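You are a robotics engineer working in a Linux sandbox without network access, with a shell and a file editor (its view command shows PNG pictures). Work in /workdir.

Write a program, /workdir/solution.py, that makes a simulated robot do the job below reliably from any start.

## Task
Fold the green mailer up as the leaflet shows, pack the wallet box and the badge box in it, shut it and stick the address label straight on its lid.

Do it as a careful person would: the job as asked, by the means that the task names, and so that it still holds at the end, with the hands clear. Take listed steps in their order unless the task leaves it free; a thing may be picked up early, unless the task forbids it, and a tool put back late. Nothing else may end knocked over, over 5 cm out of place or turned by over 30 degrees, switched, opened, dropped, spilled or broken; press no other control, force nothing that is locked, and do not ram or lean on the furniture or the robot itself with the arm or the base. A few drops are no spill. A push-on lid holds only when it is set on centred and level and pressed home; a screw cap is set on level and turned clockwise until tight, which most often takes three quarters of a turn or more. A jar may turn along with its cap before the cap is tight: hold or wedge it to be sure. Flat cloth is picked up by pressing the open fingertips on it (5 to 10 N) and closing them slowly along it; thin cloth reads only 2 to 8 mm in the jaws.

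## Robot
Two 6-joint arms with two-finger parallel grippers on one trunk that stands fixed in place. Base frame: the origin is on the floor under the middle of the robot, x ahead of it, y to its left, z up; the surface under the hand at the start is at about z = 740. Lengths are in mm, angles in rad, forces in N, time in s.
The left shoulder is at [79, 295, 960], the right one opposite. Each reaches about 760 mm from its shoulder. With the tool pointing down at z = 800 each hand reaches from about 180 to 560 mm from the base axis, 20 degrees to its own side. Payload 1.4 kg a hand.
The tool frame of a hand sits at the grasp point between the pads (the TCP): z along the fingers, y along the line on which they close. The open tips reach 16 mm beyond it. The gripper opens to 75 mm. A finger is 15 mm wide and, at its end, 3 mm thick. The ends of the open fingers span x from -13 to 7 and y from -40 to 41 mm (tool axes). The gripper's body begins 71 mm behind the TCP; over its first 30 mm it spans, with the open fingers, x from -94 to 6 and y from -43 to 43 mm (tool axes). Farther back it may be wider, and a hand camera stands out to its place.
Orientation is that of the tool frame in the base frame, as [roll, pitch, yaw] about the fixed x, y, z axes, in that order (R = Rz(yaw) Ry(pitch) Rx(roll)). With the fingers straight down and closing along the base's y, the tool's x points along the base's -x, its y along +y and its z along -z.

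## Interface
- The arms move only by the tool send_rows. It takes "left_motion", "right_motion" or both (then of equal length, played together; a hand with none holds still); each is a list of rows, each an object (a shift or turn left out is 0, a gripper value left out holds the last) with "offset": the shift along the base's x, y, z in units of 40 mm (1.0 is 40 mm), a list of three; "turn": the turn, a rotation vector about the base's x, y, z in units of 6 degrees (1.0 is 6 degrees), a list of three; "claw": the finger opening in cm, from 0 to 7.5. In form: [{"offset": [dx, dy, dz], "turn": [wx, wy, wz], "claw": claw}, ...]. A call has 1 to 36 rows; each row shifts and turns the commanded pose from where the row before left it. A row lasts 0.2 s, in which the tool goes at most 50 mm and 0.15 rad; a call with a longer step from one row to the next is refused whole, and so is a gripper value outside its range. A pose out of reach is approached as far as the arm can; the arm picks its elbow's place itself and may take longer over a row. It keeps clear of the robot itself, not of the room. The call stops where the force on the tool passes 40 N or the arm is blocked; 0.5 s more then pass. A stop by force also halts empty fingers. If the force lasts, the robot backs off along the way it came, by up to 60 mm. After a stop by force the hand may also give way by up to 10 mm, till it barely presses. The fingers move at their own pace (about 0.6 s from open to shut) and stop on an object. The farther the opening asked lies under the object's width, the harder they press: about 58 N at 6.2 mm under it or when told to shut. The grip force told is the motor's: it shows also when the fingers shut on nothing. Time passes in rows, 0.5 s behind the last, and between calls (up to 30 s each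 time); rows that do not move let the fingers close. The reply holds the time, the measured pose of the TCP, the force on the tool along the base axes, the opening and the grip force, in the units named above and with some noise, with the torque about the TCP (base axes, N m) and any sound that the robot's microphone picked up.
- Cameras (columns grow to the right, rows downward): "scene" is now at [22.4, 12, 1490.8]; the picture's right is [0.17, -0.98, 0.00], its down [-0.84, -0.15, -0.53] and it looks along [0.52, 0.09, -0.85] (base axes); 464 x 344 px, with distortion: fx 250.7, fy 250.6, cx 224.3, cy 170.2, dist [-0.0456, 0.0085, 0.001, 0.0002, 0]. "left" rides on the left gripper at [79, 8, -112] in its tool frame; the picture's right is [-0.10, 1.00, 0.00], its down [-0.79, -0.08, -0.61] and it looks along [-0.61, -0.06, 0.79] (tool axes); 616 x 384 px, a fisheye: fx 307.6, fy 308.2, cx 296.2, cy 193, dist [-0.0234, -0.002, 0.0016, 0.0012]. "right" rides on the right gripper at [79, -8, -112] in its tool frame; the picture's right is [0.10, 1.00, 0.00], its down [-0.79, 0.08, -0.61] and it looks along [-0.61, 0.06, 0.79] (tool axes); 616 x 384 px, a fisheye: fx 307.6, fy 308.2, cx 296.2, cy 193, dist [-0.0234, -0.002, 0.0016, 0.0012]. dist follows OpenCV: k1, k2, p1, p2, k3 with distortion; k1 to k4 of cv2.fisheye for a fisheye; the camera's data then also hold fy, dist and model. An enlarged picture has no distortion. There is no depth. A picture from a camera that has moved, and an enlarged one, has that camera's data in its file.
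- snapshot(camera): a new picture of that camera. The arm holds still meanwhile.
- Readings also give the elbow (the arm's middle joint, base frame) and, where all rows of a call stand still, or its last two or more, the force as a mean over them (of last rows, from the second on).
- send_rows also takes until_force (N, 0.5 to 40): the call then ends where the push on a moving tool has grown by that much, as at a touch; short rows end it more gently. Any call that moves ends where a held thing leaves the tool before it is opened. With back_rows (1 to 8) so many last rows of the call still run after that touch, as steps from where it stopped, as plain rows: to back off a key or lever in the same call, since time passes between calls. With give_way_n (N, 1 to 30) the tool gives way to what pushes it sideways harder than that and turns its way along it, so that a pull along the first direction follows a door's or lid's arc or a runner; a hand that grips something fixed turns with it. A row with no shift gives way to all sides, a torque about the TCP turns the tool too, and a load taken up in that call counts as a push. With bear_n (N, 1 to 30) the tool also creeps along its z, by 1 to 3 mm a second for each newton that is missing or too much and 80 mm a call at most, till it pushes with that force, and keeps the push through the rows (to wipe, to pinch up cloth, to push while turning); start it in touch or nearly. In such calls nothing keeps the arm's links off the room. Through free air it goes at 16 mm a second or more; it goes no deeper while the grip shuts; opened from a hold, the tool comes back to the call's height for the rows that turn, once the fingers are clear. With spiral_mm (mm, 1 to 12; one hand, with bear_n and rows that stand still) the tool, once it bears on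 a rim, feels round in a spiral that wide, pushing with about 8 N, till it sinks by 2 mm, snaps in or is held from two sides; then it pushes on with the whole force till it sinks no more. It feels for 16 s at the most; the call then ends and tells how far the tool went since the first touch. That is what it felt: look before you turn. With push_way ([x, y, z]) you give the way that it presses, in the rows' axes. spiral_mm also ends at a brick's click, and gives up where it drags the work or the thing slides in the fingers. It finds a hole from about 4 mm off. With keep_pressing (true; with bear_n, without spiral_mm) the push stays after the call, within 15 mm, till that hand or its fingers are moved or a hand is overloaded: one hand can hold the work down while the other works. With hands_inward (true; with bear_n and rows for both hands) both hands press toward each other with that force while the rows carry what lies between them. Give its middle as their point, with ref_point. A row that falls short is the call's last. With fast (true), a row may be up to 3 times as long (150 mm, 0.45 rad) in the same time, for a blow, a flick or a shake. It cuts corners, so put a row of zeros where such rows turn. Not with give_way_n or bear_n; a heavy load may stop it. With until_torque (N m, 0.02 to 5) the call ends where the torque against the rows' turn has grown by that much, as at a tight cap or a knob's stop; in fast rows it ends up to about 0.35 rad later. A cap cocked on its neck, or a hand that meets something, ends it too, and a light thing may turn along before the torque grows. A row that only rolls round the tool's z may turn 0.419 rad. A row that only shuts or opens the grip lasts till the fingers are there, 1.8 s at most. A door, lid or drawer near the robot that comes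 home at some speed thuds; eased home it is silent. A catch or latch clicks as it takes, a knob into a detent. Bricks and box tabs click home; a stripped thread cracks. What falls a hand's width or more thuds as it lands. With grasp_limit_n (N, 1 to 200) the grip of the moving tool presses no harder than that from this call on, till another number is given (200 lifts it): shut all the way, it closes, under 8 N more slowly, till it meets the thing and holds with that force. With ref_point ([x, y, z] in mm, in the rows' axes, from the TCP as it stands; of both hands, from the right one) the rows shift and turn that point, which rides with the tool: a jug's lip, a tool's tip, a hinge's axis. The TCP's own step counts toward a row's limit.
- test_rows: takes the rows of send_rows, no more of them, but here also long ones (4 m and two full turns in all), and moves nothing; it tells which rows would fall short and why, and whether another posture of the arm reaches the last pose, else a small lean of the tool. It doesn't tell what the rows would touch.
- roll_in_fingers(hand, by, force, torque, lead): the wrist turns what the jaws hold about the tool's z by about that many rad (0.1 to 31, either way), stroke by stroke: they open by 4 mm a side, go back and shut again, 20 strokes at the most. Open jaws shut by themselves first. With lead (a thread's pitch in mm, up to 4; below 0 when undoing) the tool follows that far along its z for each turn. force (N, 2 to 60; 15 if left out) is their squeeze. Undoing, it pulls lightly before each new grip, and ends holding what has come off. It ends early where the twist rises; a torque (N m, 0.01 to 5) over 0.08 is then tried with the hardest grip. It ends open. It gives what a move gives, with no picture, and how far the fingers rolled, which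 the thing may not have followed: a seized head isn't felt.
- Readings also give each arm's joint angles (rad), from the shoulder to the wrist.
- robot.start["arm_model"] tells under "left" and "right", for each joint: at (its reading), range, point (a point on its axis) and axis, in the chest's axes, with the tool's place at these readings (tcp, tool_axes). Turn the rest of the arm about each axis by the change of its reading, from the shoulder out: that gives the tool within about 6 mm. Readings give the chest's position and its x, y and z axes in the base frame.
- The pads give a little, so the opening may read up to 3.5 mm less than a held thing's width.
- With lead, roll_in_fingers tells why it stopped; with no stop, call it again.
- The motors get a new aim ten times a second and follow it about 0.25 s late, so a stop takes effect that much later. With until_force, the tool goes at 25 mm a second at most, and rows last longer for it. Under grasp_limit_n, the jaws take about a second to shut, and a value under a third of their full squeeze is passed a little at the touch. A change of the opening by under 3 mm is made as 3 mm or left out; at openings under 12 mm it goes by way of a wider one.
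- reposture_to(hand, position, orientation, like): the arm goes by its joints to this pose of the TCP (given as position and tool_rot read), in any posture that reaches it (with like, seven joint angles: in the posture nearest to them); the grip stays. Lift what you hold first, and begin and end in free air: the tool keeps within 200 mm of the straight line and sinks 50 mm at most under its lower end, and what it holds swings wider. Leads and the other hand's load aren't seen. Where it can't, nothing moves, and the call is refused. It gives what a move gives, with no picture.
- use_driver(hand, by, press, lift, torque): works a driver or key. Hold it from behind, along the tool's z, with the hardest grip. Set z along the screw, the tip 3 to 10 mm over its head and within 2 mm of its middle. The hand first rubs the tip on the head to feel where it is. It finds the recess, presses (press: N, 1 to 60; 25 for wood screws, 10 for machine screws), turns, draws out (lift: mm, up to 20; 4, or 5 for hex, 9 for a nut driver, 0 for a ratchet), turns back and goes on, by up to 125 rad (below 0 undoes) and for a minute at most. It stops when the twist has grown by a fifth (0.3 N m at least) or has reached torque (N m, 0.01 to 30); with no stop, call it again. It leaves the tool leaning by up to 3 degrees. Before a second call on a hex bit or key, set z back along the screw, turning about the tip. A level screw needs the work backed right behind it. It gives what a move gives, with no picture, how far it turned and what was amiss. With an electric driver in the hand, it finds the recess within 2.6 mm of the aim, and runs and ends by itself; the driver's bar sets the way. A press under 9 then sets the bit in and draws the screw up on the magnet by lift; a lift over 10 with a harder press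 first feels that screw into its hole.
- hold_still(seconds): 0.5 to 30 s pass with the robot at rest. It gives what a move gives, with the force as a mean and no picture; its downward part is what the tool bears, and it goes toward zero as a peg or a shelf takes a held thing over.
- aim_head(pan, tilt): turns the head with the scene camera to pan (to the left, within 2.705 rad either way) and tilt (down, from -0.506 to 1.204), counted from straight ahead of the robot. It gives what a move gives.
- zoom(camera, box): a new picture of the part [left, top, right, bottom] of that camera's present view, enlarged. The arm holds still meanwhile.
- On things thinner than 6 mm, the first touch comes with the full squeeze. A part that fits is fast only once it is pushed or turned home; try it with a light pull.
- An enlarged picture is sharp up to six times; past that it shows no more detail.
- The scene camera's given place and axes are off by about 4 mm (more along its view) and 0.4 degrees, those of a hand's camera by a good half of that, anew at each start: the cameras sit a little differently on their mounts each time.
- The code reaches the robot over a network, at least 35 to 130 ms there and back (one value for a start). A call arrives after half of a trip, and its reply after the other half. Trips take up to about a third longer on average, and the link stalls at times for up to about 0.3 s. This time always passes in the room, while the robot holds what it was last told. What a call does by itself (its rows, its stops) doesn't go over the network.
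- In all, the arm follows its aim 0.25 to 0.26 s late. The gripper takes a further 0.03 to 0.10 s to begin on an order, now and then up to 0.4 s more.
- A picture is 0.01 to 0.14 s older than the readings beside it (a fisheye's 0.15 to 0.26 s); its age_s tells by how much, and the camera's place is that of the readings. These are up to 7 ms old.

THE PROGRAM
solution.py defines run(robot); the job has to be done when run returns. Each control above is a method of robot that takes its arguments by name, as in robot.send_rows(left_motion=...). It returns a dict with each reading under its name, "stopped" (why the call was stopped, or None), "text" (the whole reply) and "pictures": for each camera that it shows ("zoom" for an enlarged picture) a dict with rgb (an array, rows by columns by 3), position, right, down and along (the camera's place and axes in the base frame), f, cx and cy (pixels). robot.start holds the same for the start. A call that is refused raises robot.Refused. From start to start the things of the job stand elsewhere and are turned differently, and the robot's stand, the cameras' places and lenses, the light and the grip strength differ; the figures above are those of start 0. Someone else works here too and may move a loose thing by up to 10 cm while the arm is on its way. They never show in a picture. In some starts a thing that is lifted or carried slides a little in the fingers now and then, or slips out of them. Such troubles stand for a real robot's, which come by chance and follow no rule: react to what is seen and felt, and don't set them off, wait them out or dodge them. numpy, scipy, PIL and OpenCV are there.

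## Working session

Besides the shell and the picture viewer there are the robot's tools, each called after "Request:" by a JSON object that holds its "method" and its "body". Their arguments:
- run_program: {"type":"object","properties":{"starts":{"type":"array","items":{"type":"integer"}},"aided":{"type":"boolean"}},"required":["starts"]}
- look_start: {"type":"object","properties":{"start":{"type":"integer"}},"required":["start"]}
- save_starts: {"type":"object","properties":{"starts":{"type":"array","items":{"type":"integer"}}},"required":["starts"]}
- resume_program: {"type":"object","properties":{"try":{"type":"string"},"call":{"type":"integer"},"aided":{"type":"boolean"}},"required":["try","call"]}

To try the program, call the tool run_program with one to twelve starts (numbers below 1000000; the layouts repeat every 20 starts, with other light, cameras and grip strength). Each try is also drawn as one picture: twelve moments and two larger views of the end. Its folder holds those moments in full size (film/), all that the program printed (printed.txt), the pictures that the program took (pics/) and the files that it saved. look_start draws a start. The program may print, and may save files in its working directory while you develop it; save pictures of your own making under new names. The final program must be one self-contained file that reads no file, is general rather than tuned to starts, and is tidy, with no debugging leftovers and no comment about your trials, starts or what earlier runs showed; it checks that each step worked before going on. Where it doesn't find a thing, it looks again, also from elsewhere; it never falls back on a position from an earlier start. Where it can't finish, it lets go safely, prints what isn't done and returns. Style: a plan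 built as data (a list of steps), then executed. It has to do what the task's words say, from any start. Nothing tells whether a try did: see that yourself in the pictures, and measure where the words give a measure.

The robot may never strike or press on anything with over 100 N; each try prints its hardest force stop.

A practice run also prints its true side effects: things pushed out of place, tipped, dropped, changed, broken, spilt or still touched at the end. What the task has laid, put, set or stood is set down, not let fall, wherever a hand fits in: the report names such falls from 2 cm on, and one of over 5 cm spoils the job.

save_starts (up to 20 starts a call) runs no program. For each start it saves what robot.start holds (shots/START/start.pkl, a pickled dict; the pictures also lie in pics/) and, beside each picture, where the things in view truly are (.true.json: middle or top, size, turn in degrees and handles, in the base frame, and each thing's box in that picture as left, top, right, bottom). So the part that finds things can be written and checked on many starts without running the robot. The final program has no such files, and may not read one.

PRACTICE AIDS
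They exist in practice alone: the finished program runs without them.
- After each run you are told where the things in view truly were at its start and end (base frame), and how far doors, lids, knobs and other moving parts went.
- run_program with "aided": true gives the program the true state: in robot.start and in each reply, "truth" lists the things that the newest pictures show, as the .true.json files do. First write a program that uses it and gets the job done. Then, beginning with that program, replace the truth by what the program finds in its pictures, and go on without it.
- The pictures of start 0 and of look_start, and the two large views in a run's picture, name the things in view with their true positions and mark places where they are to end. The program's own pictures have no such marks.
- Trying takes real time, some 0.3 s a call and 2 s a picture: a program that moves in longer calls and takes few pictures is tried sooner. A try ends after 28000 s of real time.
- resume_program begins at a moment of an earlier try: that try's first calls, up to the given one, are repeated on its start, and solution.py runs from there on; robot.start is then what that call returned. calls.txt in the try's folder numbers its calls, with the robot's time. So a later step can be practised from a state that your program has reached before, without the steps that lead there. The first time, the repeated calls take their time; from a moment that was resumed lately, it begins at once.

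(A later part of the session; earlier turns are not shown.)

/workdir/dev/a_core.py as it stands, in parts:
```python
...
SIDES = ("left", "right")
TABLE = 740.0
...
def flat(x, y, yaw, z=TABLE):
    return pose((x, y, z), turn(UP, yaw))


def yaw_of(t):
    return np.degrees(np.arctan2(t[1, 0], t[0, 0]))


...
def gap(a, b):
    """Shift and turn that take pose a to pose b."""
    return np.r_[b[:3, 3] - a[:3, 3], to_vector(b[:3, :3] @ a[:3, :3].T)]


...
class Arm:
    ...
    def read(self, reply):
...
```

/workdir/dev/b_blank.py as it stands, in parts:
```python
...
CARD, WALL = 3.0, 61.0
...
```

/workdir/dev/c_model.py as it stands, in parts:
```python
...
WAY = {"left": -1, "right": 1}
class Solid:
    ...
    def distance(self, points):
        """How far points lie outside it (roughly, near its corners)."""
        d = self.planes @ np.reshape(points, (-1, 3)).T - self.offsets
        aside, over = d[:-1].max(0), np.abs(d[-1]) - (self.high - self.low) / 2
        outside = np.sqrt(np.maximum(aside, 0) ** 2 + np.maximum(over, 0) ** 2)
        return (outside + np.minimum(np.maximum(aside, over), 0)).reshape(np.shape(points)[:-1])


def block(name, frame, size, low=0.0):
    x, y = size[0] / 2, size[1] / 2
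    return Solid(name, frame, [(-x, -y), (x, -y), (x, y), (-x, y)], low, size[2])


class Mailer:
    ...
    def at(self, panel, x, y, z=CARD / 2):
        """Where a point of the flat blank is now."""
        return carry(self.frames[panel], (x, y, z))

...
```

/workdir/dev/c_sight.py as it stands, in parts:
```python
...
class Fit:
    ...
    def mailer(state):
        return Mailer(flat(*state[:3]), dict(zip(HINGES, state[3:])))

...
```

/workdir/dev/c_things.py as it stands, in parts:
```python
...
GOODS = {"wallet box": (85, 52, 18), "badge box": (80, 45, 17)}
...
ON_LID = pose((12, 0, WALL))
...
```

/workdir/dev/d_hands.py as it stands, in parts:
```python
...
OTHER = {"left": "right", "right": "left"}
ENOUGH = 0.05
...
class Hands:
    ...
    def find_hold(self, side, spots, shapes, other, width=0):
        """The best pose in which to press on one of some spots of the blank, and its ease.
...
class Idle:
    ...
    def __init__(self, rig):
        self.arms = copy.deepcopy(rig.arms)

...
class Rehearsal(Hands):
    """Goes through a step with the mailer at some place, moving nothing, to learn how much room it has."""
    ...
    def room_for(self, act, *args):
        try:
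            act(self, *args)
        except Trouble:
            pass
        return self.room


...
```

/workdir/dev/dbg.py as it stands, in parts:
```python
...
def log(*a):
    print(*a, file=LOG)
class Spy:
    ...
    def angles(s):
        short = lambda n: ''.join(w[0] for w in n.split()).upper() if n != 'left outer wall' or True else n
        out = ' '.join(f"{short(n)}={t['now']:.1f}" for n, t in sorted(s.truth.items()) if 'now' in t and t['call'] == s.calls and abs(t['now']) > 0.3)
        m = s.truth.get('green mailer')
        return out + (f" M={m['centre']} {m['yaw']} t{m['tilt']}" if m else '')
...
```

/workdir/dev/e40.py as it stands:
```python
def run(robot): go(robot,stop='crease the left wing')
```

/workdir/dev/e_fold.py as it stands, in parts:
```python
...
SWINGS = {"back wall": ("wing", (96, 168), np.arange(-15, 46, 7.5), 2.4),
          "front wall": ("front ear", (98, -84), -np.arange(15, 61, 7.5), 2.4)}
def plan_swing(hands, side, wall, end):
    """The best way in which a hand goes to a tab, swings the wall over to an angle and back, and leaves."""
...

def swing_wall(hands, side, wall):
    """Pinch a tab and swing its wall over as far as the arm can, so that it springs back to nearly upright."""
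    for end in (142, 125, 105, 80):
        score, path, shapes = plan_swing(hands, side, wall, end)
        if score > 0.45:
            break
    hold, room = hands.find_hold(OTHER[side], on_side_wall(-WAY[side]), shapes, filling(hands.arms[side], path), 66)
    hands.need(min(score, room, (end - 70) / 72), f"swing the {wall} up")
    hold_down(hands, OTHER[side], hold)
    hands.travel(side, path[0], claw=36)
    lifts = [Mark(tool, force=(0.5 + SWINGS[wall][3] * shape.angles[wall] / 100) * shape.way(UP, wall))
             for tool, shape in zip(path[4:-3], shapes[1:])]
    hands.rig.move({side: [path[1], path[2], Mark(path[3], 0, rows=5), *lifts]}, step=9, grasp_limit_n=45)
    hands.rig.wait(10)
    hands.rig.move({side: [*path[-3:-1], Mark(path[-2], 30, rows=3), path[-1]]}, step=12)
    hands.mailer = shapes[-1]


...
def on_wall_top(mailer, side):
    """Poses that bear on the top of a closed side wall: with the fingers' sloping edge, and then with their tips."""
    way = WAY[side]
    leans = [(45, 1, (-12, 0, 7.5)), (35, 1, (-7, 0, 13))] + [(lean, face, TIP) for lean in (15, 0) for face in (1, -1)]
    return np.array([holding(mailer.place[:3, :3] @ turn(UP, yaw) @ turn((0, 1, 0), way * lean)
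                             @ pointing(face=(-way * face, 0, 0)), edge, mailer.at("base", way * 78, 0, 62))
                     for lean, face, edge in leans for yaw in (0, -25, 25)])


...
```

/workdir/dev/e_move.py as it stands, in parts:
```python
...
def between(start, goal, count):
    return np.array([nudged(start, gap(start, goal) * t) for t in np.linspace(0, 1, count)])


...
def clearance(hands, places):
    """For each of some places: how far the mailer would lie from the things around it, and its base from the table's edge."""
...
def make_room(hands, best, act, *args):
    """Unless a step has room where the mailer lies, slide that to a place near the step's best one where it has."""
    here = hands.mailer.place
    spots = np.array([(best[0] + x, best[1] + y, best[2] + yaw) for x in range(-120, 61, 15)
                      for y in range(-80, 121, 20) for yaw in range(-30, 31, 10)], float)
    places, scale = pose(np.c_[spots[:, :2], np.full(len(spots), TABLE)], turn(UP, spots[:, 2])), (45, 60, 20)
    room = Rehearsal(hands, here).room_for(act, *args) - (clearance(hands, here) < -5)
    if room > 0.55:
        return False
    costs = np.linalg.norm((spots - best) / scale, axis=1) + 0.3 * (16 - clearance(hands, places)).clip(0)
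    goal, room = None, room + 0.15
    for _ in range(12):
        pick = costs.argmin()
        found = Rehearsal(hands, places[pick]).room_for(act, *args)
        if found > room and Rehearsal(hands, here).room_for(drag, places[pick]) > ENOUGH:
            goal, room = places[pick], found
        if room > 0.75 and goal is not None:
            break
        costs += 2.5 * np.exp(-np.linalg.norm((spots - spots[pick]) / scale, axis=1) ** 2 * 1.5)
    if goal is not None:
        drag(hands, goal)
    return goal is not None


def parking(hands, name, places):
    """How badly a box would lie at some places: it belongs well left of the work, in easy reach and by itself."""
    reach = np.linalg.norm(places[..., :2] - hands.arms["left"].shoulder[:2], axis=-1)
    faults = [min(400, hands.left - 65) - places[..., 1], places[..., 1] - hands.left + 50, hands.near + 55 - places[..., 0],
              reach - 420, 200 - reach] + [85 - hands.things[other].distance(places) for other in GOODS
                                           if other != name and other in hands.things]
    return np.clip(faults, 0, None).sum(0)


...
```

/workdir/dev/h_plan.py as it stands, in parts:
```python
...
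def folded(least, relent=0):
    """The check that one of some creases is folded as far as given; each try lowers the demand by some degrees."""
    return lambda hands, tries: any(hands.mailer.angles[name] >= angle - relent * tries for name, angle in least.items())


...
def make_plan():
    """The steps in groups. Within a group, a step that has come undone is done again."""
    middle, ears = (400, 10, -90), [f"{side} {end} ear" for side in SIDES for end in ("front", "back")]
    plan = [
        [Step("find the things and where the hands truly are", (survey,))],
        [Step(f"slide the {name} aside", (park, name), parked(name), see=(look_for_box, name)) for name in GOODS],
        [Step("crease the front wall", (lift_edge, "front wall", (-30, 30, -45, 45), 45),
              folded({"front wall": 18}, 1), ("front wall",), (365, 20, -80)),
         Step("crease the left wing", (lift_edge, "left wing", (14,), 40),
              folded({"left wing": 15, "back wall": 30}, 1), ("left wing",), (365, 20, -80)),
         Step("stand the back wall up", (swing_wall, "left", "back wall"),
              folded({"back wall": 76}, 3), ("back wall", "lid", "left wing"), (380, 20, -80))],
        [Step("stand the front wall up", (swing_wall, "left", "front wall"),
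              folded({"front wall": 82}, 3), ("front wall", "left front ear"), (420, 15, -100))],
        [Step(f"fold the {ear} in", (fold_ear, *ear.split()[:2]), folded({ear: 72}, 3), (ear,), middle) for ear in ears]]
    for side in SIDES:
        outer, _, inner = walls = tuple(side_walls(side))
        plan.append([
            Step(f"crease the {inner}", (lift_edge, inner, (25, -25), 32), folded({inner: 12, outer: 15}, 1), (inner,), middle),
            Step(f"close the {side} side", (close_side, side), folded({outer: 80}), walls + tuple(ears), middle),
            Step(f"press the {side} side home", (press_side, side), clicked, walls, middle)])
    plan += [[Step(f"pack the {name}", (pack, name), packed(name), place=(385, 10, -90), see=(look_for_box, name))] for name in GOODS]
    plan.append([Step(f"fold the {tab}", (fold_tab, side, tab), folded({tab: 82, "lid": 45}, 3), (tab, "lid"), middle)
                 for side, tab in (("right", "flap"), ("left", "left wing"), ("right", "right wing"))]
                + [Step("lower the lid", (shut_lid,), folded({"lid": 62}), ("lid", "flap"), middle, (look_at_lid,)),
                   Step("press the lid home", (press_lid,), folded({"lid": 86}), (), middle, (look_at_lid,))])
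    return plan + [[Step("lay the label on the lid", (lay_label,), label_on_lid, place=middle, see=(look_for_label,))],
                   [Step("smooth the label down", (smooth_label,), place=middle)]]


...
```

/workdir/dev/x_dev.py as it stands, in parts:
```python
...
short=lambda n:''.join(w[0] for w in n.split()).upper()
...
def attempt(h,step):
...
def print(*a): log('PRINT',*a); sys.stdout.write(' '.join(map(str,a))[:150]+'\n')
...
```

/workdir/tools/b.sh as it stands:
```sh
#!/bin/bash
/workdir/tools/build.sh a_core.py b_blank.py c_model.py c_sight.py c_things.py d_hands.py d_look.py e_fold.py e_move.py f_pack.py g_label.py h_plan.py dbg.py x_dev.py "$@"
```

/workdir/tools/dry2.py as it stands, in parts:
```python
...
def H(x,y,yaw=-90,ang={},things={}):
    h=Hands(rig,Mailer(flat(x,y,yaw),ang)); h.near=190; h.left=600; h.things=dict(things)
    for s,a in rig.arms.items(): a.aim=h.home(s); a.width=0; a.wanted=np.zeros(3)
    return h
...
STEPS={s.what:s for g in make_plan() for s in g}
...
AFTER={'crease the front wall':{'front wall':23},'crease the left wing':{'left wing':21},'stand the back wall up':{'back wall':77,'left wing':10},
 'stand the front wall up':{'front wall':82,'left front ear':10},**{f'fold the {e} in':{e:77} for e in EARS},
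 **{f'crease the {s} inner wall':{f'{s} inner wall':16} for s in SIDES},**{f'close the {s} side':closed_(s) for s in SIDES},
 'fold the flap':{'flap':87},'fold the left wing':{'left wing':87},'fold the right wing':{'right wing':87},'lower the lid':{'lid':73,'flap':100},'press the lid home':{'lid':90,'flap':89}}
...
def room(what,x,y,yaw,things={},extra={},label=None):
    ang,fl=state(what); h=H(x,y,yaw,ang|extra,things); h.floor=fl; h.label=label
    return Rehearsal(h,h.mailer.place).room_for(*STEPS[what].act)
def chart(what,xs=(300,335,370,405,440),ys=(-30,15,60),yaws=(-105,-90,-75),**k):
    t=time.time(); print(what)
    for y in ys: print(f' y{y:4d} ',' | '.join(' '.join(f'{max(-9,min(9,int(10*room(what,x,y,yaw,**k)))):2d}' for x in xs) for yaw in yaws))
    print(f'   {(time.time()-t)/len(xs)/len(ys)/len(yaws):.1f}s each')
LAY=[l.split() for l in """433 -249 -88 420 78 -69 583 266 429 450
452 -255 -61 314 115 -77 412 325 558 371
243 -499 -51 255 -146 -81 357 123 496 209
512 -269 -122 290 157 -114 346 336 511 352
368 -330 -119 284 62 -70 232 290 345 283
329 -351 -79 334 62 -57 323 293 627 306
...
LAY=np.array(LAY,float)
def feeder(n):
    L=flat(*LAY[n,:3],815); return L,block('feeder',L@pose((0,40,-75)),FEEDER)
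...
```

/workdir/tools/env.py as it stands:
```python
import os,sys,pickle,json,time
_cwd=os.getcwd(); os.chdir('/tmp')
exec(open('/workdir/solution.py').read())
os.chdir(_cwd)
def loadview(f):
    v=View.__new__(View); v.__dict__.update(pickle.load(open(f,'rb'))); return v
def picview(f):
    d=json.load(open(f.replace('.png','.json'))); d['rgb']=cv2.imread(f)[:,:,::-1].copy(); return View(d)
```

```bash
cd /workdir; export OMP_NUM_THREADS=1; python3 -u tools/dry2.py '
VERB[0]=1
for p in ((420,15,-90),(420,40,-97),(425,60,-105)): print(p); room("close the right side",*p)
print("left"); room("close the left side",420,10,-88)
VERB[0]=0; RATE[0]=1; ang,_=state("close the right side"); h=H(420,15,-90,ang); r=Rehearsal(h,h.mailer.place)
r.room_for(close_side,"right")
' | cut -c1-100 | head -70; grep -h "need" runs/07[0-3]*/log.txt | cut -c1-60 | tail -12
```

```text
(420, 15, -90)
   need close the right side 0.9
   need bear on the left side 0.18
   need push the right ears in 0.55
(420, 40, -97)
   need close the right side 0.9
   need bear on the left side 0.18
   need push the right ears in 0.55
(425, 60, -105)
   need close the right side 0.87
   need bear on the left side 0.82
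   need push the right ears in 0.55
left
   need close the left side 0.72
   need stand the walls up 0.6
  rate right 62 0.96
     lean61 az-48 table#0:1.97 J3:2.77
     lean61 az-48 table#0:1.22 J4:2.75
     lean61 az-48 table#0:1.22 J4:2.50
     lean61 az-48 table#0:2.31 J3:2.65
     lean61 az-48 J3:2.56 table#0:3.89
     lean59 az-48 J3:2.53 robot#15:5.04
     lean58 az-49 J3:2.60 right wing#-36:5.00
     lean57 az-50 J3:2.79 right wing#-32:3.35
     lean52 az-54 right wing#7:2.68 lid#-28:3.16
     lean48 az-60 right wing#7:2.45 lid#8:2.54
     lean53 az-54 right wing#7:2.75 J3:3.20
     lean51 az-56 right wing#7:2.63 J3:3.29
     lean49 az-58 right wing#7:2.50 J3:3.39
     lean45 az-66 lid#8:2.17 right wing#6:2.23
     lean41 az-78 lid#8:1.79 flap#8:1.79
     lean40 az-90 lid#7:1.76 right wing#6:1.76
     lean40 az-90 right wall top#1:1.04 right inner wall#1:1.14
     lean40 az-90 right wall top#1:1.14 right inner wall#1:1.25
     lean40 az-90 right wall top#1:1.46 right inner wall#1:1.58
     lean40 az-90 right wall top#1:1.71 lid#8:1.76
     lean40 az-90 right wall top#1:1.21 right inner wall#1:1.34
     lean40 az-90 right wall top#1:0.96 right inner wall#1:1.09
     lean40 az-90 right wall top#1:0.96 right inner wall#1:1.09
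     lean40 az-90 right wall top#1:0.96 right inner wall#1:1.09
     lean40 az-90 flap#8:1.86 lid#-28:3.11
  rate left 0 0.18
     lean45 az-180 left wing#0:0.21 J6:1.26
     lean45 az-180 left wing#0:0.18 J6:1.26
  rate right 7 0.56
     lean35 az-8 J6:1.29 right wing#-24:1.91
     lean35 az-8 right inner wall#6:1.10 J6:1.22
     lean35 az-8 right inner wall#6:0.87 J6:0.98
     lean35 az-8 J6:0.75 right inner wall#6:1.18
     lean35 az-8 J6:0.56 front wall#-6:0.76
     lean35 az-8 right inner wall#6:0.88 J6:1.07
     lean35 az-8 J6:1.16 right wing#-24:1.81
  need take hold of the left side 0.49 cpu 3.6
  need close the right side 0.9 cpu 7.4
  need take hold of the left side 0.56 cpu 7.4
  need close the right side 0.9 cpu 0.4
  need take hold of the left side -0.45 cpu 0.4
  need close the right side 0.9 cpu 0.4
  need bear on the left side 0.64 cpu 0.4
  need push the right ears in -0.08 cpu 0.5
  need close the right side 0.9 cpu 0.4
  need bear on the left side 0.64 cpu 0.4
  need push the right ears in 0.58 cpu 0.5
  need bear on the right side 0.75 cpu 4.5
```

```bash
cd /workdir; python3 - <<'E'
def sub(f,a,b,n=1):
    s=open(f).read(); assert a in s,(f,a); open(f,'w').write(s.replace(a,b) if n==0 else s.replace(a,b,n))
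sub('dev/e_fold.py','mailer.at("base", way * 78, 0, 62))','mailer.at("base", way * 78, -7, 62))')
sub('dev/e_fold.py','(end - 70) / 72)','(end - 70) / 72, (end - hands.mailer.angles[wall] / 0.6) / 25)')
sub('dev/e_move.py','if room > 0.55:','if room > 0.5:')
sub('dev/e_move.py','goal, room = None, room + 0.15','goal = None')
sub('dev/e_move.py','if found > room and','if found > max(room + 0.1, ENOUGH) and')
sub('dev/e_move.py','if room > 0.75 and goal is not None:','if room > 0.75:')
sub('dev/h_plan.py','(400, 10, -90), [f','(410, 10, -90), [f')
sub('dev/h_plan.py','folded({ear: 72}, 3), (ear,), middle)','folded({ear: 72}, 3), (ear,), (395, 10, -90))')
E
tools/b.sh e40.py; cat > tools/full.py <<'E'
NEAR=[248,200,188,188,188,200,200,200,256,184,244,196,292,192,288,196,248,200,192,188]
LEFT=[610,614,442,606,554,542,498,574,658,538,554,506,490,550,594,486,498,566,550,502]
def come_over(*a): return np.eye(4)
def full(n,upto=99):
    l=LAY[n]; L,F=feeder(n); rng=np.random.default_rng(n)
    th={'feeder':F,'leaflet':block('leaflet',flat(max(NEAR[n]+390,l[3]+297)+60,l[4],-90),(430,120,290))}
    for k,p in zip(GOODS,(l[6:8],l[8:10])): th[k]=block(k,flat(*p,rng.uniform(0,180)),GOODS[k])
    h=H(*l[3:6],{},th); h.near=NEAR[n]; h.left=LEFT[n]; h.label=L; out=[]; t=time.time()
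    def go(f,*a):
        r=Rehearsal(h,h.mailer.place); s=r.room_for(f,*a); return r,s
    for i,(w,s) in enumerate(STEPS.items()):
        if i==0 or i>upto: continue
        for rep in range(2 if 'stand' in w else 1):
            if 'slide' in w and s.done(h,0): out.append('-'); continue
            if rep and s.done(h,0): continue
            if s.place:
                r,_=go(make_room,s.place,*s.act); p=r.mailer.place
                if np.linalg.norm(gap(p,h.mailer.place))>0.01: out.append(f'>({p[0,3]:.0f},{p[1,3]:.0f},{yaw_of(p):.0f}|{r.room:.1f}|{clearance(h,between(h.mailer.place,p,6)).min():.0f})'); h.mailer=r.mailer
            r,sc=go(*s.act); out.append(short(w)[:1].lower()+short(w)[2:]+f'{int(10*sc)}'+'!!'*bool(sc<0.3))
            if 'slide' in w: h.things=r.things; out.append(str(h.things[s.act[1]].frame[:2,3].astype(int)))
            if 'pack' in w: h.floor+=18; h.things.pop(s.act[1])
            if 'press the lid' in w: h.floor=WALL
            if 'lay the' in w: h.label=h.mailer.place@ON_LID
            a=dict(AFTER.get(w,{}))
            if 'stand' in w: a[s.act[2]]=r.mailer.angles[s.act[2]]*0.97
            h.mailer=h.mailer.folded(a)
    print(n,' '.join(out),f'{time.time()-t:.0f}s',flush=True)
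E
export OMP_NUM_THREADS=1; (timeout 570 python3 -u tools/dry2.py 'exec(open("tools/full.py").read())
for n in range(0,20,2): full(n)' > /tmp/a.txt 2>&1 &) ; timeout 570 python3 -u tools/dry2.py 'exec(open("tools/full.py").read())
for n in range(1,20,2): full(n)' > /tmp/b.txt 2>&1; sleep 15; cat /tmp/a.txt /tmp/b.txt
```

```text
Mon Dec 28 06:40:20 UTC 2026
Traceback (most recent call last):
  File "/workdir/tools/dry2.py", line 77, in <module>
    exec(sys.argv[1])
    ~~~~^^^^^^^^^^^^^
  File "<string>", line 2, in <module>
  File "<string>", line 17, in full
  File "<string>", line 10, in go
  File "<string>", line 1250, in room_for
  File "<string>", line 1838, in make_room
  File "<string>", line 1250, in room_for
  File "<string>", line 2173, in lay_label
  File "<string>", line 2132, in take_label
AttributeError: 'Idle' object has no attribute 'scene'
Traceback (most recent call last):
  File "/workdir/tools/dry2.py", line 77, in <module>
    exec(sys.argv[1])
    ~~~~^^^^^^^^^^^^^
  File "<string>", line 2, in <module>
  File "<string>", line 17, in full
  File "<string>", line 10, in go
  File "<string>", line 1250, in room_for
  File "<string>", line 1838, in make_room
  File "<string>", line 1250, in room_for
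  File "<string>", line 2173, in lay_label
  File "<string>", line 2132, in take_label
AttributeError: 'Idle' object has no attribute 'scene'
```

```bash
cd /workdir; sed -i 's/        self.arms = copy.deepcopy(rig.arms)/        self.arms, self.scene = copy.deepcopy(rig.arms), rig.scene/' dev/d_hands.py; echo "def run(robot): go(robot,stop='ear in')" > dev/e40.py; tools/b.sh e40.py; export OMP_NUM_THREADS=1; (timeout 570 python3 -u tools/dry2.py 'exec(open("tools/full.py").read())
for n in range(0,20,2): full(n)' > /tmp/a.txt 2>&1 &) ; timeout 570 python3 -u tools/dry2.py 'exec(open("tools/full.py").read())
for n in range(1,20,2): full(n)' > /tmp/b.txt 2>&1; sleep 15; cat /tmp/a.txt /tmp/b.txt
```

```text
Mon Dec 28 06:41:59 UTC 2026
0 sWBA10 [300 405] - cFW14 cLW15 >(410,40,-60|1.5|26) sBWU9 >(405,15,-110|1.1|-1) sFWU7 sFWU1!! fLFEI10 >(410,50,-80|1.3|8) fLBEI9 fRFEI10 >(365,90,-100|1.2|29) fRBEI9 cLIW6 >(470,50,-90|1.3|30) cLS4 pLSH6 >(410,50,-90|0.7|30) cRIW12 >(425,130,-100|0.7|34) cRS5 pRSH12 pWB0!! pBB2!! fF1!! fLW10 fRW3 lL9 pLH10 lLOTL9 sLD-3!! 74s
2 sWBA15 [360 375] sBBA15 [480 375] >(335,40,-60|1.1|-23) cFW13 cLW13 >(290,20,-90|1.2|-3) sBWU7 sBWU5 >(420,15,-100|1.0|28) sFWU7 sFWU1!! fLFEI14 >(395,10,-90|1.0|69) fLBEI8 fRFEI7 >(350,-30,-90|1.1|81) fRBEI8 cLIW5 cLS5 pLSH9 >(410,10,-90|0.8|110) cRIW12 cRS5 pRSH7 pWB8 pBB9 fF10 fLW7 >(365,-30,-90|0.7|112) fRW8 lL9 pLH10 >(455,50,-90|1.5|69) lLOTL8 sLD8 34s
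4 sWBA15 [255 405] sBBA15 [390 405] >(305,20,-70|1.1|-8) cFW13 cLW15 >(335,-40,-50|1.3|7) sBWU7 >(380,20,-80|1.4|12) sBWU8 >(420,15,-100|1.0|58) sFWU7 sFWU1!! fLFEI14 >(350,-30,-90|1.1|29) fLBEI8 >(395,10,-90|1.1|29) fRFEI7 fRBEI10 cLIW6 cLS6 pLSH8 >(410,10,-90|0.8|54) cRIW12 >(380,70,-100|0.7|57) cRS5 pRSH12 pWB0!! pBB6 fF9 fLW10 fRW0!! lL9 pLH10 lLOTL6 >(455,50,-90|1.5|72) sLD10 48s
6 sWBA11 [465 405] sBBA15 [300 405] cFW15 cLW5 sBWU5 >(420,15,-100|1.3|33) sFWU7 sFWU1!! fLFEI14 >(395,10,-90|1.0|63) fLBEI8 fRFEI7 fRBEI8 cLIW6 cLS6 pLSH8 >(410,10,-90|0.8|49) cRIW12 cRS5 pRSH7 pWB8 pBB10 fF10 fLW7 fRW6 lL9 pLH10 lLOTL10 sLD8 25s
8 - sBBA9 [315 405] cFW15 cLW9 >(380,20,-70|1.4|-3) sBWU10 >(420,15,-100|1.5|26) sFWU7 sFWU1!! fLFEI14 >(395,10,-90|1.0|34) fLBEI8 fRFEI7 >(350,-30,-90|1.1|42) fRBEI8 cLIW5 cLS5 pLSH9 >(410,10,-90|0.8|35) cRIW12 cRS5 pRSH7 pWB8 pBB11 fF10 fLW7 fRW7 lL9 pLH10 lLOTL10 sLD8 28s
10 sWBA15 [465 405] sBBA10 [330 405] cFW14 cLW15 >(335,-20,-80|1.5|26) sBWU10 >(420,15,-100|1.4|26) sFWU7 sFWU1!! fLFEI14 >(395,10,-90|1.0|99) fLBEI8 fRFEI7 fRBEI9 cLIW6 cLS6 pLSH8 >(410,10,-90|0.8|99) cRIW12 cRS5 pRSH7 pWB8 pBB10 fF10 fLW7 fRW10 lL9 pLH10 lLOTL10 sLD8 28s
12 sWBA15 [450 405] sBBA10 [345 435] cFW15 >(380,20,-80|1.5|23) cLW15 sBWU6 >(420,15,-100|1.0|23) sFWU7 sFWU1!! fLFEI14 >(395,10,-90|1.0|51) fLBEI8 fRFEI7 fRBEI8 cLIW6 cLS6 pLSH8 >(410,10,-90|0.8|51) cRIW12 cRS5 pRSH7 pWB8 pBB11 fF10 fLW7 fRW10 lL9 pLH10 lLOTL10 sLD8 26s
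14 sWBA15 [450 405] sBBA15 [345 480] cFW12 cLW15 >(380,20,-80|1.1|27) sBWU6 >(420,15,-100|1.0|27) sFWU7 sFWU1!! fLFEI14 >(395,10,-90|1.0|55) fLBEI8 fRFEI7 fRBEI8 cLIW6 cLS6 pLSH8 >(410,10,-90|0.8|55) cRIW12 cRS5 pRSH7 pWB8 pBB11 fF10 fLW7 fRW6 lL9 pLH10 lLOTL10 sLD8 35s
16 sWBA15 [465 405] sBBA12 [315 405] cFW15 cLW15 >(335,-20,-80|1.1|22) sBWU10 >(420,15,-100|1.4|22) sFWU7 sFWU1!! fLFEI14 >(395,10,-90|1.0|95) fLBEI8 fRFEI7 fRBEI9 cLIW6 cLS6 pLSH8 >(410,10,-90|0.8|89) cRIW12 >(455,50,-90|0.7|92) cRS5 pRSH9 >(385,10,-90|0.7|86) pWB9 pBB10 fF11 fLW11 fRW11 lL9 pLH10 lLOTL8 sLD8 31s
18 sWBA15 [375 405] sBBA15 [480 390] >(305,20,-80|1.5|22) cFW10 cLW15 sBWU6 >(380,20,-80|1.5|30) sBWU8 >(420,15,-100|1.0|70) sFWU7 sFWU1!! fLFEI14 >(350,-30,-90|1.1|53) fLBEI8 >(395,10,-90|1.1|50) fRFEI7 fRBEI10 cLIW6 cLS6 pLSH8 >(410,10,-90|0.8|65) cRIW12 >(380,70,-100|0.7|74) cRS5 pRSH12 >(385,10,-90|0.4|123) pWB9 pBB12 fF11 fLW9 fRW11 lL9 pLH10 lLOTL9 sLD8 36s
1 sWBA15 [405 405] sBBA13 [510 405] cFW14 cLW15 >(320,20,-80|1.1|24) sBWU6 sBWU7 >(420,35,-100|1.0|20) sFWU7 sFWU1!! fLFEI14 >(380,30,-90|1.0|20) fLBEI8 fRFEI5 >(365,70,-110|1.2|22) fRBEI8 cLIW7 >(410,130,-80|1.1|24) cLS3 pLSH6 cRIW12 cRS-14!! pRSH9 pWB7 pBB8 >(410,10,-90|0.1|66) fF10 fLW6 fRW5 lL9 pLH10 lLOTL9 sLD8 79s
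3 sWBA15 [345 405] sBBA10 [480 405] >(320,20,-60|1.1|-5) cFW11 cLW10 >(305,-40,-70|1.1|13) sBWU7 >(380,20,-80|1.1|17) sBWU8 >(420,15,-100|1.0|74) sFWU7 sFWU1!! fLFEI14 >(350,-30,-90|1.1|78) fLBEI8 >(395,10,-90|1.1|80) fRFEI7 fRBEI6 cLIW6 cLS6 pLSH8 >(410,10,-90|0.8|67) cRIW12 cRS5 pRSH7 pWB8 pBB10 fF10 fLW5 fRW5 lL9 pLH10 lLOTL10 sLD8 44s
5 sWBA15 [330 405] sBBA11 [435 480] cFW11 cLW15 >(350,20,-60|1.5|27) sBWU7 >(380,20,-80|1.5|51) sBWU8 >(420,15,-100|1.0|73) sFWU7 sFWU1!! fLFEI14 >(395,10,-90|1.0|71) fLBEI8 fRFEI7 fRBEI9 cLIW6 cLS6 pLSH8 >(410,10,-90|0.8|68) cRIW12 >(380,70,-100|0.7|70) cRS5 pRSH12 >(385,10,-90|0.4|115) pWB9 pBB12 fF11 fLW11 fRW11 lL9 pLH10 lLOTL7 sLD8 34s
7 sWBA11 [420 405] sBBA15 [345 510] cFW12 cLW12 >(335,-20,-60|0.6|19) sBWU7 >(380,20,-80|1.1|30) sBWU8 >(420,15,-100|1.0|46) sFWU7 sFWU1!! fLFEI14 >(350,-30,-90|1.1|47) fLBEI8 >(395,10,-90|1.1|55) fRFEI7 >(350,-30,-90|1.1|55) fRBEI7 cLIW5 cLS5 pLSH9 >(410,10,-90|0.8|48) cRIW12 cRS5 pRSH7 pWB8 pBB11 fF10 fLW6 fRW6 lL9 pLH10 lLOTL9 sLD8 33s
9 sWBA12 [435 405] sBBA10 [255 405] >(305,40,-70|1.1|-13) cFW13 cLW15 sBWU5 >(335,-20,-80|1.1|17) sBWU8 >(420,15,-100|1.4|31) sFWU7 sFWU1!! fLFEI14 >(350,-30,-90|1.1|27) fLBEI8 >(395,10,-90|1.1|27) fRFEI7 >(365,70,-100|1.2|31) fRBEI7 cLIW6 >(410,10,-90|1.2|21) cLS6 pLSH8 cRIW12 >(380,70,-100|0.7|23) cRS5 pRSH12 >(385,10,-90|0.4|102) pWB9 pBB10 fF11 fLW9 fRW6 lL9 pLH10 lLOTL9 sLD8 71s
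11 sWBA15 [405 405] sBBA13 [270 390] cFW11 cLW15 sBWU7 sBWU6 >(420,15,-100|1.0|43) sFWU7 sFWU1!! fLFEI14 >(350,-30,-90|1.1|102) fLBEI8 >(395,10,-90|1.1|102) fRFEI7 fRBEI9 cLIW6 cLS6 pLSH8 >(410,10,-90|0.8|144) cRIW12 cRS5 pRSH7 pWB8 pBB11 fF10 fLW6 fRW10 lL9 pLH10 lLOTL10 sLD8 27s
13 sWBA15 [375 405] - cFW12 cLW13 >(320,100,-70|1.3|14) sBWU7 sBWU6 >(420,15,-100|1.0|32) sFWU7 sFWU1!! fLFEI14 >(395,10,-90|1.0|64) fLBEI8 fRFEI7 >(350,-30,-90|1.1|33) fRBEI8 cLIW5 cLS5 pLSH9 >(410,10,-90|0.8|33) cRIW12 >(380,70,-100|0.7|65) cRS1!! pRSH12 >(385,10,-90|0.4|123) pWB9 pBB1!! fF11 fLW11 fRW8 lL9 pLH10 lLOTL9 sLD8 34s
15 sWBA11 [255 405] sBBA15 [465 405] cFW13 cLW15 >(350,20,-80|1.5|22) sBWU9 >(420,15,-100|1.0|75) sFWU7 sFWU1!! fLFEI14 >(395,10,-90|1.0|116) fLBEI8 fRFEI7 fRBEI9 cLIW6 cLS6 pLSH8 >(410,10,-90|0.8|110) cRIW12 >(455,50,-90|0.7|112) cRS5 pRSH9 >(385,10,-90|0.7|127) pWB9 pBB12 fF11 fLW11 fRW11 lL9 pLH10 lLOTL9 sLD8 31s
17 sWBA10 [495 405] sBBA15 [345 405] cFW12 cLW15 >(350,20,-80|1.1|18) sBWU9 >(420,15,-100|1.0|75) sFWU7 sFWU1!! fLFEI14 >(395,10,-90|1.0|68) fLBEI8 fRFEI7 fRBEI8 cLIW6 cLS6 pLSH8 >(410,10,-90|0.8|56) cRIW12 >(380,70,-100|0.7|57) cRS5 pRSH12 >(385,10,-90|0.4|115) pWB9 pBB10 fF11 fLW11 fRW5 lL9 pLH10 lLOTL9 sLD8 31s
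19 sWBA11 [285 405] sBBA15 [435 405] >(305,20,-70|1.1|-40) cFW13 cLW15 >(290,-40,-80|1.1|10) sBWU7 >(410,0,-60|1.4|-3) sBWU8 >(420,15,-100|1.1|8) sFWU7 sFWU1!! fLFEI14 >(395,50,-70|1.1|20) fLBEI8 fRFEI10 >(380,10,-90|1.1|19) fRBEI7 cLIW6 >(425,90,-80|1.0|19) cLS6 pLSH8 cRIW12 >(440,30,-110|0.7|29) cRS2!! pRSH12 pWB0!! pBB4 fF-14!! fLW-14!! fRW-3!! >(380,70,-100|0.4|59) lL9 pLH10 lLOTL8 >(455,50,-90|1.5|69) sLD10 92s
```

```bash
cd /workdir; export OMP_NUM_THREADS=1; (python3 -u tools/dry2.py '
chart("stand the front wall up",xs=(360,380,400,420,440,460),extra={"front wall":72,"left front ear":10},yaws=(-110,-100,-90,-80))' > /tmp/a.txt &) ; python3 -u tools/dry2.py '
for m in ((400,10,-90),(380,70,-100)):
  for y in (340,400,460,520):
    print(y,[int(10*min(room("pack the wallet box",*m,things={"wallet box":block("wallet box",flat(x,y,a),GOODS["wallet box"])}) for a in range(0,180,30))) for x in range(250,560,35)])
'; sleep 20; cat /tmp/a.txt
```

```text
340 [0, 9, 8, 8, 8, 8, 9, 9, 8]
400 [0, 9, 9, 9, 9, 9, 9, 9, 7]
460 [0, 0, 3, 5, 7, 9, 9, 9, 7]
520 [-3, -3, -1, 0, 0, 2, 3, 5, 6]
340 [0, 2, 2, 2, 2, 2, 2, 2, 2]
400 [0, 2, 2, 2, 2, 2, 2, 2, 2]
460 [0, 0, 2, 2, 2, 2, 2, 2, 2]
520 [0, 0, 0, 0, 0, 2, 2, 2, 2]
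stand the front wall up
 y -30   2  2  2  2  2  2 |  2  2  2  2  2  2 |  2  2  2  2  2  2 |  2  2  2  2  2  2
 y  15   2  2  2  2  2  2 |  2  2  2  2  2  2 |  2  2  2  2  2  2 |  2  2  2  2  2  2
 y  60   2  2  2  2  2  2 |  2  2  2  2  2  2 |  2  2  2  2  2  2 |  2  2  2  2  2  2
   0.5s each
```

```bash
cd /workdir; export OMP_NUM_THREADS=1; grep -h "need\|SEEN" runs/04[89]*/log.txt | cut -c1-150; python3 -u tools/dry2.py '
ang,_=state("stand the front wall up"); ang|={"front wall":72,"left front ear":10}
for side in SIDES:
 for end in (142,134):
  print(side,end,[[round(float(plan_swing(H(x,10,yaw,ang),side,"front wall",end)[0]),1) for x in (360,400,440)] for yaw in (-105,-90,-75)])
RATE[0]=1; plan_swing(H(400,5,-87,ang),"left","front wall",142)
' | cut -c1-150
```

```text
  need close the left side 0.9 cpu 2.6
  need slide the mailer 1.4 cpu 0.5
  need slide the mailer 1.2 cpu 0.8
SEEN FW=24? BW=75? [435.  28.] -97 [436.0, 32.0, 741.0] -96.0 3s
  need swing the front wall to 125 1.11 cpu 4.5
SEEN FW=72? BW=76? [441.  28.] -98 [440.0, 32.0, 742.0] -98.0 4s
  need slide the mailer 1.5 cpu 8.8
  need slide the mailer 1.5 cpu 9.0
SEEN FW=72? BW=76? [409.   5.] -90 [408.0, 9.0, 742.0] -90.0 3s
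  need swing the front wall to 142 0.66 cpu 12.6
SEEN FW=82? BW=75? LFE=-5(-9) [415.   6.] -92 [414.0, 10.0, 742.0] -92.0 3s
  need fold the left front ear 1.01 cpu 18.3
SEEN FW=82? BW=75? [423.   0.] -98 [422.0, 4.0, 741.0] -98.0 3s
left 142 [[0.4, 0.4, 0.4], [0.3, 0.3, 0.3], [0.3, 0.3, 0.3]]
left 134 [[0.5, 0.5, 0.5], [0.7, 0.7, 0.7], [0.6, 0.7, 0.7]]
right 142 [[0.6, 0.6, 0.6], [0.6, 0.6, 0.6], [0.5, 0.5, 0.4]]
right 134 [[0.8, 0.8, 0.8], [0.8, 0.8, 0.8], [0.5, 0.5, 0.4]]
  rate left 4 1.5
     lean45 az-169 J3:2.81 table#8:3.74
     lean45 az-169 table#8:1.66 J3:2.81
  rate left 37 0.33
     lean59 az-176 table#15:1.43 J6:2.37
     lean59 az-176 table#15:1.43 J3:2.47
     lean59 az-176 table#15:1.43 J3:2.47
     lean60 az-176 table#15:0.87 J3:2.70
     lean60 az-176 table#15:0.77 J5:2.82
     lean59 az-176 table#15:1.12 J5:2.85
     lean57 az-177 table#15:1.86 J5:2.94
     lean55 az-179 left wing#8:1.90 table#15:2.93
     lean52 az178 left wing#8:0.81 J5:3.22
     lean50 az173 left wing#7:0.33 left back ear#8:2.88
     lean57 az-177 table#15:2.01 J5:2.95
     lean60 az-176 table#15:0.78 J3:2.78
     lean60 az-176 J5:2.53 table#15:3.08
```

```bash
cd /workdir; python3 - <<'E'
def sub(f,a,b,n=1):
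    s=open(f).read(); assert a in s,(f,a); open(f,'w').write(s.replace(a,b) if n==0 else s.replace(a,b,n))
def between(f,a,b,new):
    s=open(f).read(); i=s.index(a); j=s.index(b,i) if b else len(s); open(f,'w').write(s[:i]+new+s[j:])
between('dev/e_fold.py','def swing_wall','    hold, room = hands.find_hold(OTHER[side], on_side_wall','''def swing_wall(hands, wall):
    """Pinch a tab that stands off the table and swing its wall far over, so that it springs back to nearly upright."""
    tab, (x, y) = SWINGS[wall][:2]
    sides = [side for side in SIDES if hands.mailer.at(f"{side} {tab}", WAY[side] * x, y)[2] > TABLE + 7] or ["left"]
    for end in (142, 134, 125, 105, 80):
        score, path, shapes, side = max(((*plan_swing(hands, side, wall, end), side) for side in sides), key=lambda plan: plan[0])
        if score > 0.5:
            break
''')
sub('dev/h_plan.py','(swing_wall, "left", "back wall")','(swing_wall, "back wall")')
sub('dev/h_plan.py','(swing_wall, "left", "front wall")','(swing_wall, "front wall")')
sub('dev/h_plan.py','("back wall", "lid", "left wing")','("back wall", "lid", "left wing", "right wing")')
sub('dev/h_plan.py','("front wall", "left front ear")','("front wall", "left front ear", "right front ear")')
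sub('dev/e_move.py','range(-80, 121, 20)','range(-80, 161, 20)')
sub('dev/e_move.py','    for _ in range(12):\n','    for count in range(40):\n')
sub('dev/e_move.py','if room > 0.75:','if room > 0.8 - 0.02 * count:')
between('dev/e_move.py','    reach = np.linalg.norm(places','    return np.clip(faults','''    x, y = places[..., 0], places[..., 1]
    faults = [min(390, hands.left - 65) - y, y - hands.left + 50, max(hands.near + 55, 310) - x, y - 110 - x, x - 500, y - 470]
    faults += [85 - hands.things[other].distance(places) for other in GOODS if other != name and other in hands.things]
''')
sub('tools/full.py',"a[s.act[2]]=r.mailer.angles[s.act[2]]*0.97","a[s.act[1]]=r.mailer.angles[s.act[1]]*0.97")
E
tools/b.sh e40.py; export OMP_NUM_THREADS=1; (timeout 570 python3 -u tools/dry2.py 'exec(open("tools/full.py").read())
for n in (0,4,13): full(n)' > /tmp/a.txt 2>&1 &) ; timeout 570 python3 -u tools/dry2.py 'exec(open("tools/full.py").read())
for n in (1,19,9): full(n)' > /tmp/b.txt 2>&1; sleep 5; cat /tmp/a.txt /tmp/b.txt
```

```text
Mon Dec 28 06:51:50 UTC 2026
0 sWBA12 [510 390] sBBA15 [360 450] cFW14 cLW15 >(410,40,-60|1.5|26) sBWU9 >(405,15,-110|1.1|-1) sFWU7 sFWU5 fLFEI11 >(410,50,-80|1.1|8) fLBEI9 fRFEI9 >(365,90,-100|1.2|29) fRBEI9 cLIW7 >(470,130,-80|1.2|23) cLS6 pLSH6 cRIW12 >(425,130,-100|0.8|97) cRS5 pRSH12 >(340,110,-80|0.7|27) pWB10 pBB8 fF12 fLW10 fRW9 lL9 pLH10 lLOTL10 sLD8 81s
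4 sWBA15 [315 420] sBBA15 [450 390] >(305,20,-70|1.1|-8) cFW13 cLW15 >(335,-60,-50|1.2|7) sBWU7 >(380,20,-80|1.4|12) sBWU8 >(420,15,-100|1.0|58) sFWU7 sFWU5 fLFEI11 >(350,-30,-90|1.1|29) fLBEI8 fRFEI5 fRBEI9 cLIW5 cLS5 pLSH9 >(410,10,-90|0.8|29) cRIW12 >(380,70,-100|0.7|57) cRS5 pRSH12 >(385,10,-90|0.4|127) pWB9 pBB12 fF11 fLW6 fRW11 lL9 pLH10 lLOTL9 sLD8 51s
13 sWBA15 [375 390] sBBA15 [450 480] cFW12 cLW13 >(320,100,-70|1.3|14) sBWU7 sBWU8 >(420,15,-100|1.0|32) sFWU7 >(465,55,-100|1.1|46) sFWU5 fLFEI11 >(395,10,-90|1.2|46) fLBEI8 fRFEI8 >(350,-30,-90|1.1|33) fRBEI8 cLIW5 cLS5 pLSH9 >(410,10,-90|0.8|33) cRIW12 >(425,130,-90|0.7|65) cRS5 pRSH11 >(385,10,-90|0.3|107) pWB9 pBB12 fF11 fLW11 fRW8 lL9 pLH10 lLOTL9 sLD8 51s
1 sWBA15 [405 390] sBBA13 [510 390] cFW14 cLW15 >(305,-40,-80|1.1|16) sBWU8 >(420,35,-100|1.0|3) sFWU7 sFWU5 fLFEI9 >(410,50,-70|1.0|11) fLBEI8 fRFEI10 >(365,70,-110|1.0|21) fRBEI9 cLIW6 >(410,50,-70|1.0|21) cLS3 pLSH9 >(350,30,-80|0.9|19) cRIW7 >(410,170,-100|0.7|31) cRS5 pRSH12 >(340,130,-80|0.7|75) pWB8 pBB11 fF12 fLW10 fRW5 lL9 pLH10 lLOTL7 sLD8 111s
19 sWBA11 [315 390] sBBA15 [435 390] >(305,20,-70|1.1|-40) cFW13 cLW15 >(290,-40,-80|1.1|10) sBWU7 sBWU7 >(420,15,-100|1.3|2) sFWU7 sFWU5 fLFEI11 >(395,50,-70|1.1|20) fLBEI8 fRFEI9 >(380,10,-90|1.1|19) fRBEI8 cLIW7 >(470,10,-90|1.0|11) cLS6 pLSH6 >(410,10,-90|0.7|11) cRIW8 >(410,170,-90|0.7|20) cRS5 pRSH9 >(340,130,-80|0.7|77) pWB5 pBB11 fF12 fLW10 fRW4 lL9 pLH10 lLOTL8 sLD8 80s
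9 sWBA12 [435 390] sBBA11 [495 480] >(305,40,-70|1.1|-13) cFW13 cLW15 sBWU5 sBWU8 >(420,15,-100|1.4|17) sFWU7 sFWU5 fLFEI11 >(350,-30,-90|1.1|27) fLBEI8 fRFEI5 >(365,70,-100|1.1|27) fRBEI7 cLIW7 >(410,10,-90|1.2|21) cLS6 pLSH8 cRIW12 >(380,70,-100|0.7|23) cRS5 pRSH12 >(385,10,-90|0.4|102) pWB9 pBB12 fF11 fLW9 fRW6 lL9 pLH10 lLOTL9 sLD8 62s
```

```bash
cd /workdir; echo "def run(robot): go(robot)" > dev/e40.py; tools/b.sh e40.py
cat > tools/s.sh <<'E'
#!/bin/bash
# summary of runs: tools/s.sh 087 [starts]
r=$1; shift
for d in $( [ $# -gt 0 ] && for s in "$@"; do echo /workdir/runs/${r}_start$s; done || ls -d /workdir/runs/${r}_start* ); do echo "#### $(basename $d)"
grep -E "${G:-^==|^SEEN|^LID|PRINT|DRAG|^AT|  IN|edges|   !}" $d/log.txt | sed -e 's/  */ /g' -e 's/\[ /[/g' -e 's/\.0\b//g' -e 's/\.\([] ]\)/\1/g' -e 's/ the / /g' -e 's/ cpu[0-9]*//' | cut -c1-${W:-150} | tail -${T:-400}; grep -A8 Traceback $d/printed.txt | tail -6; done
E
chmod +x tools/s.sh
```

```text
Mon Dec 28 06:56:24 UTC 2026
```

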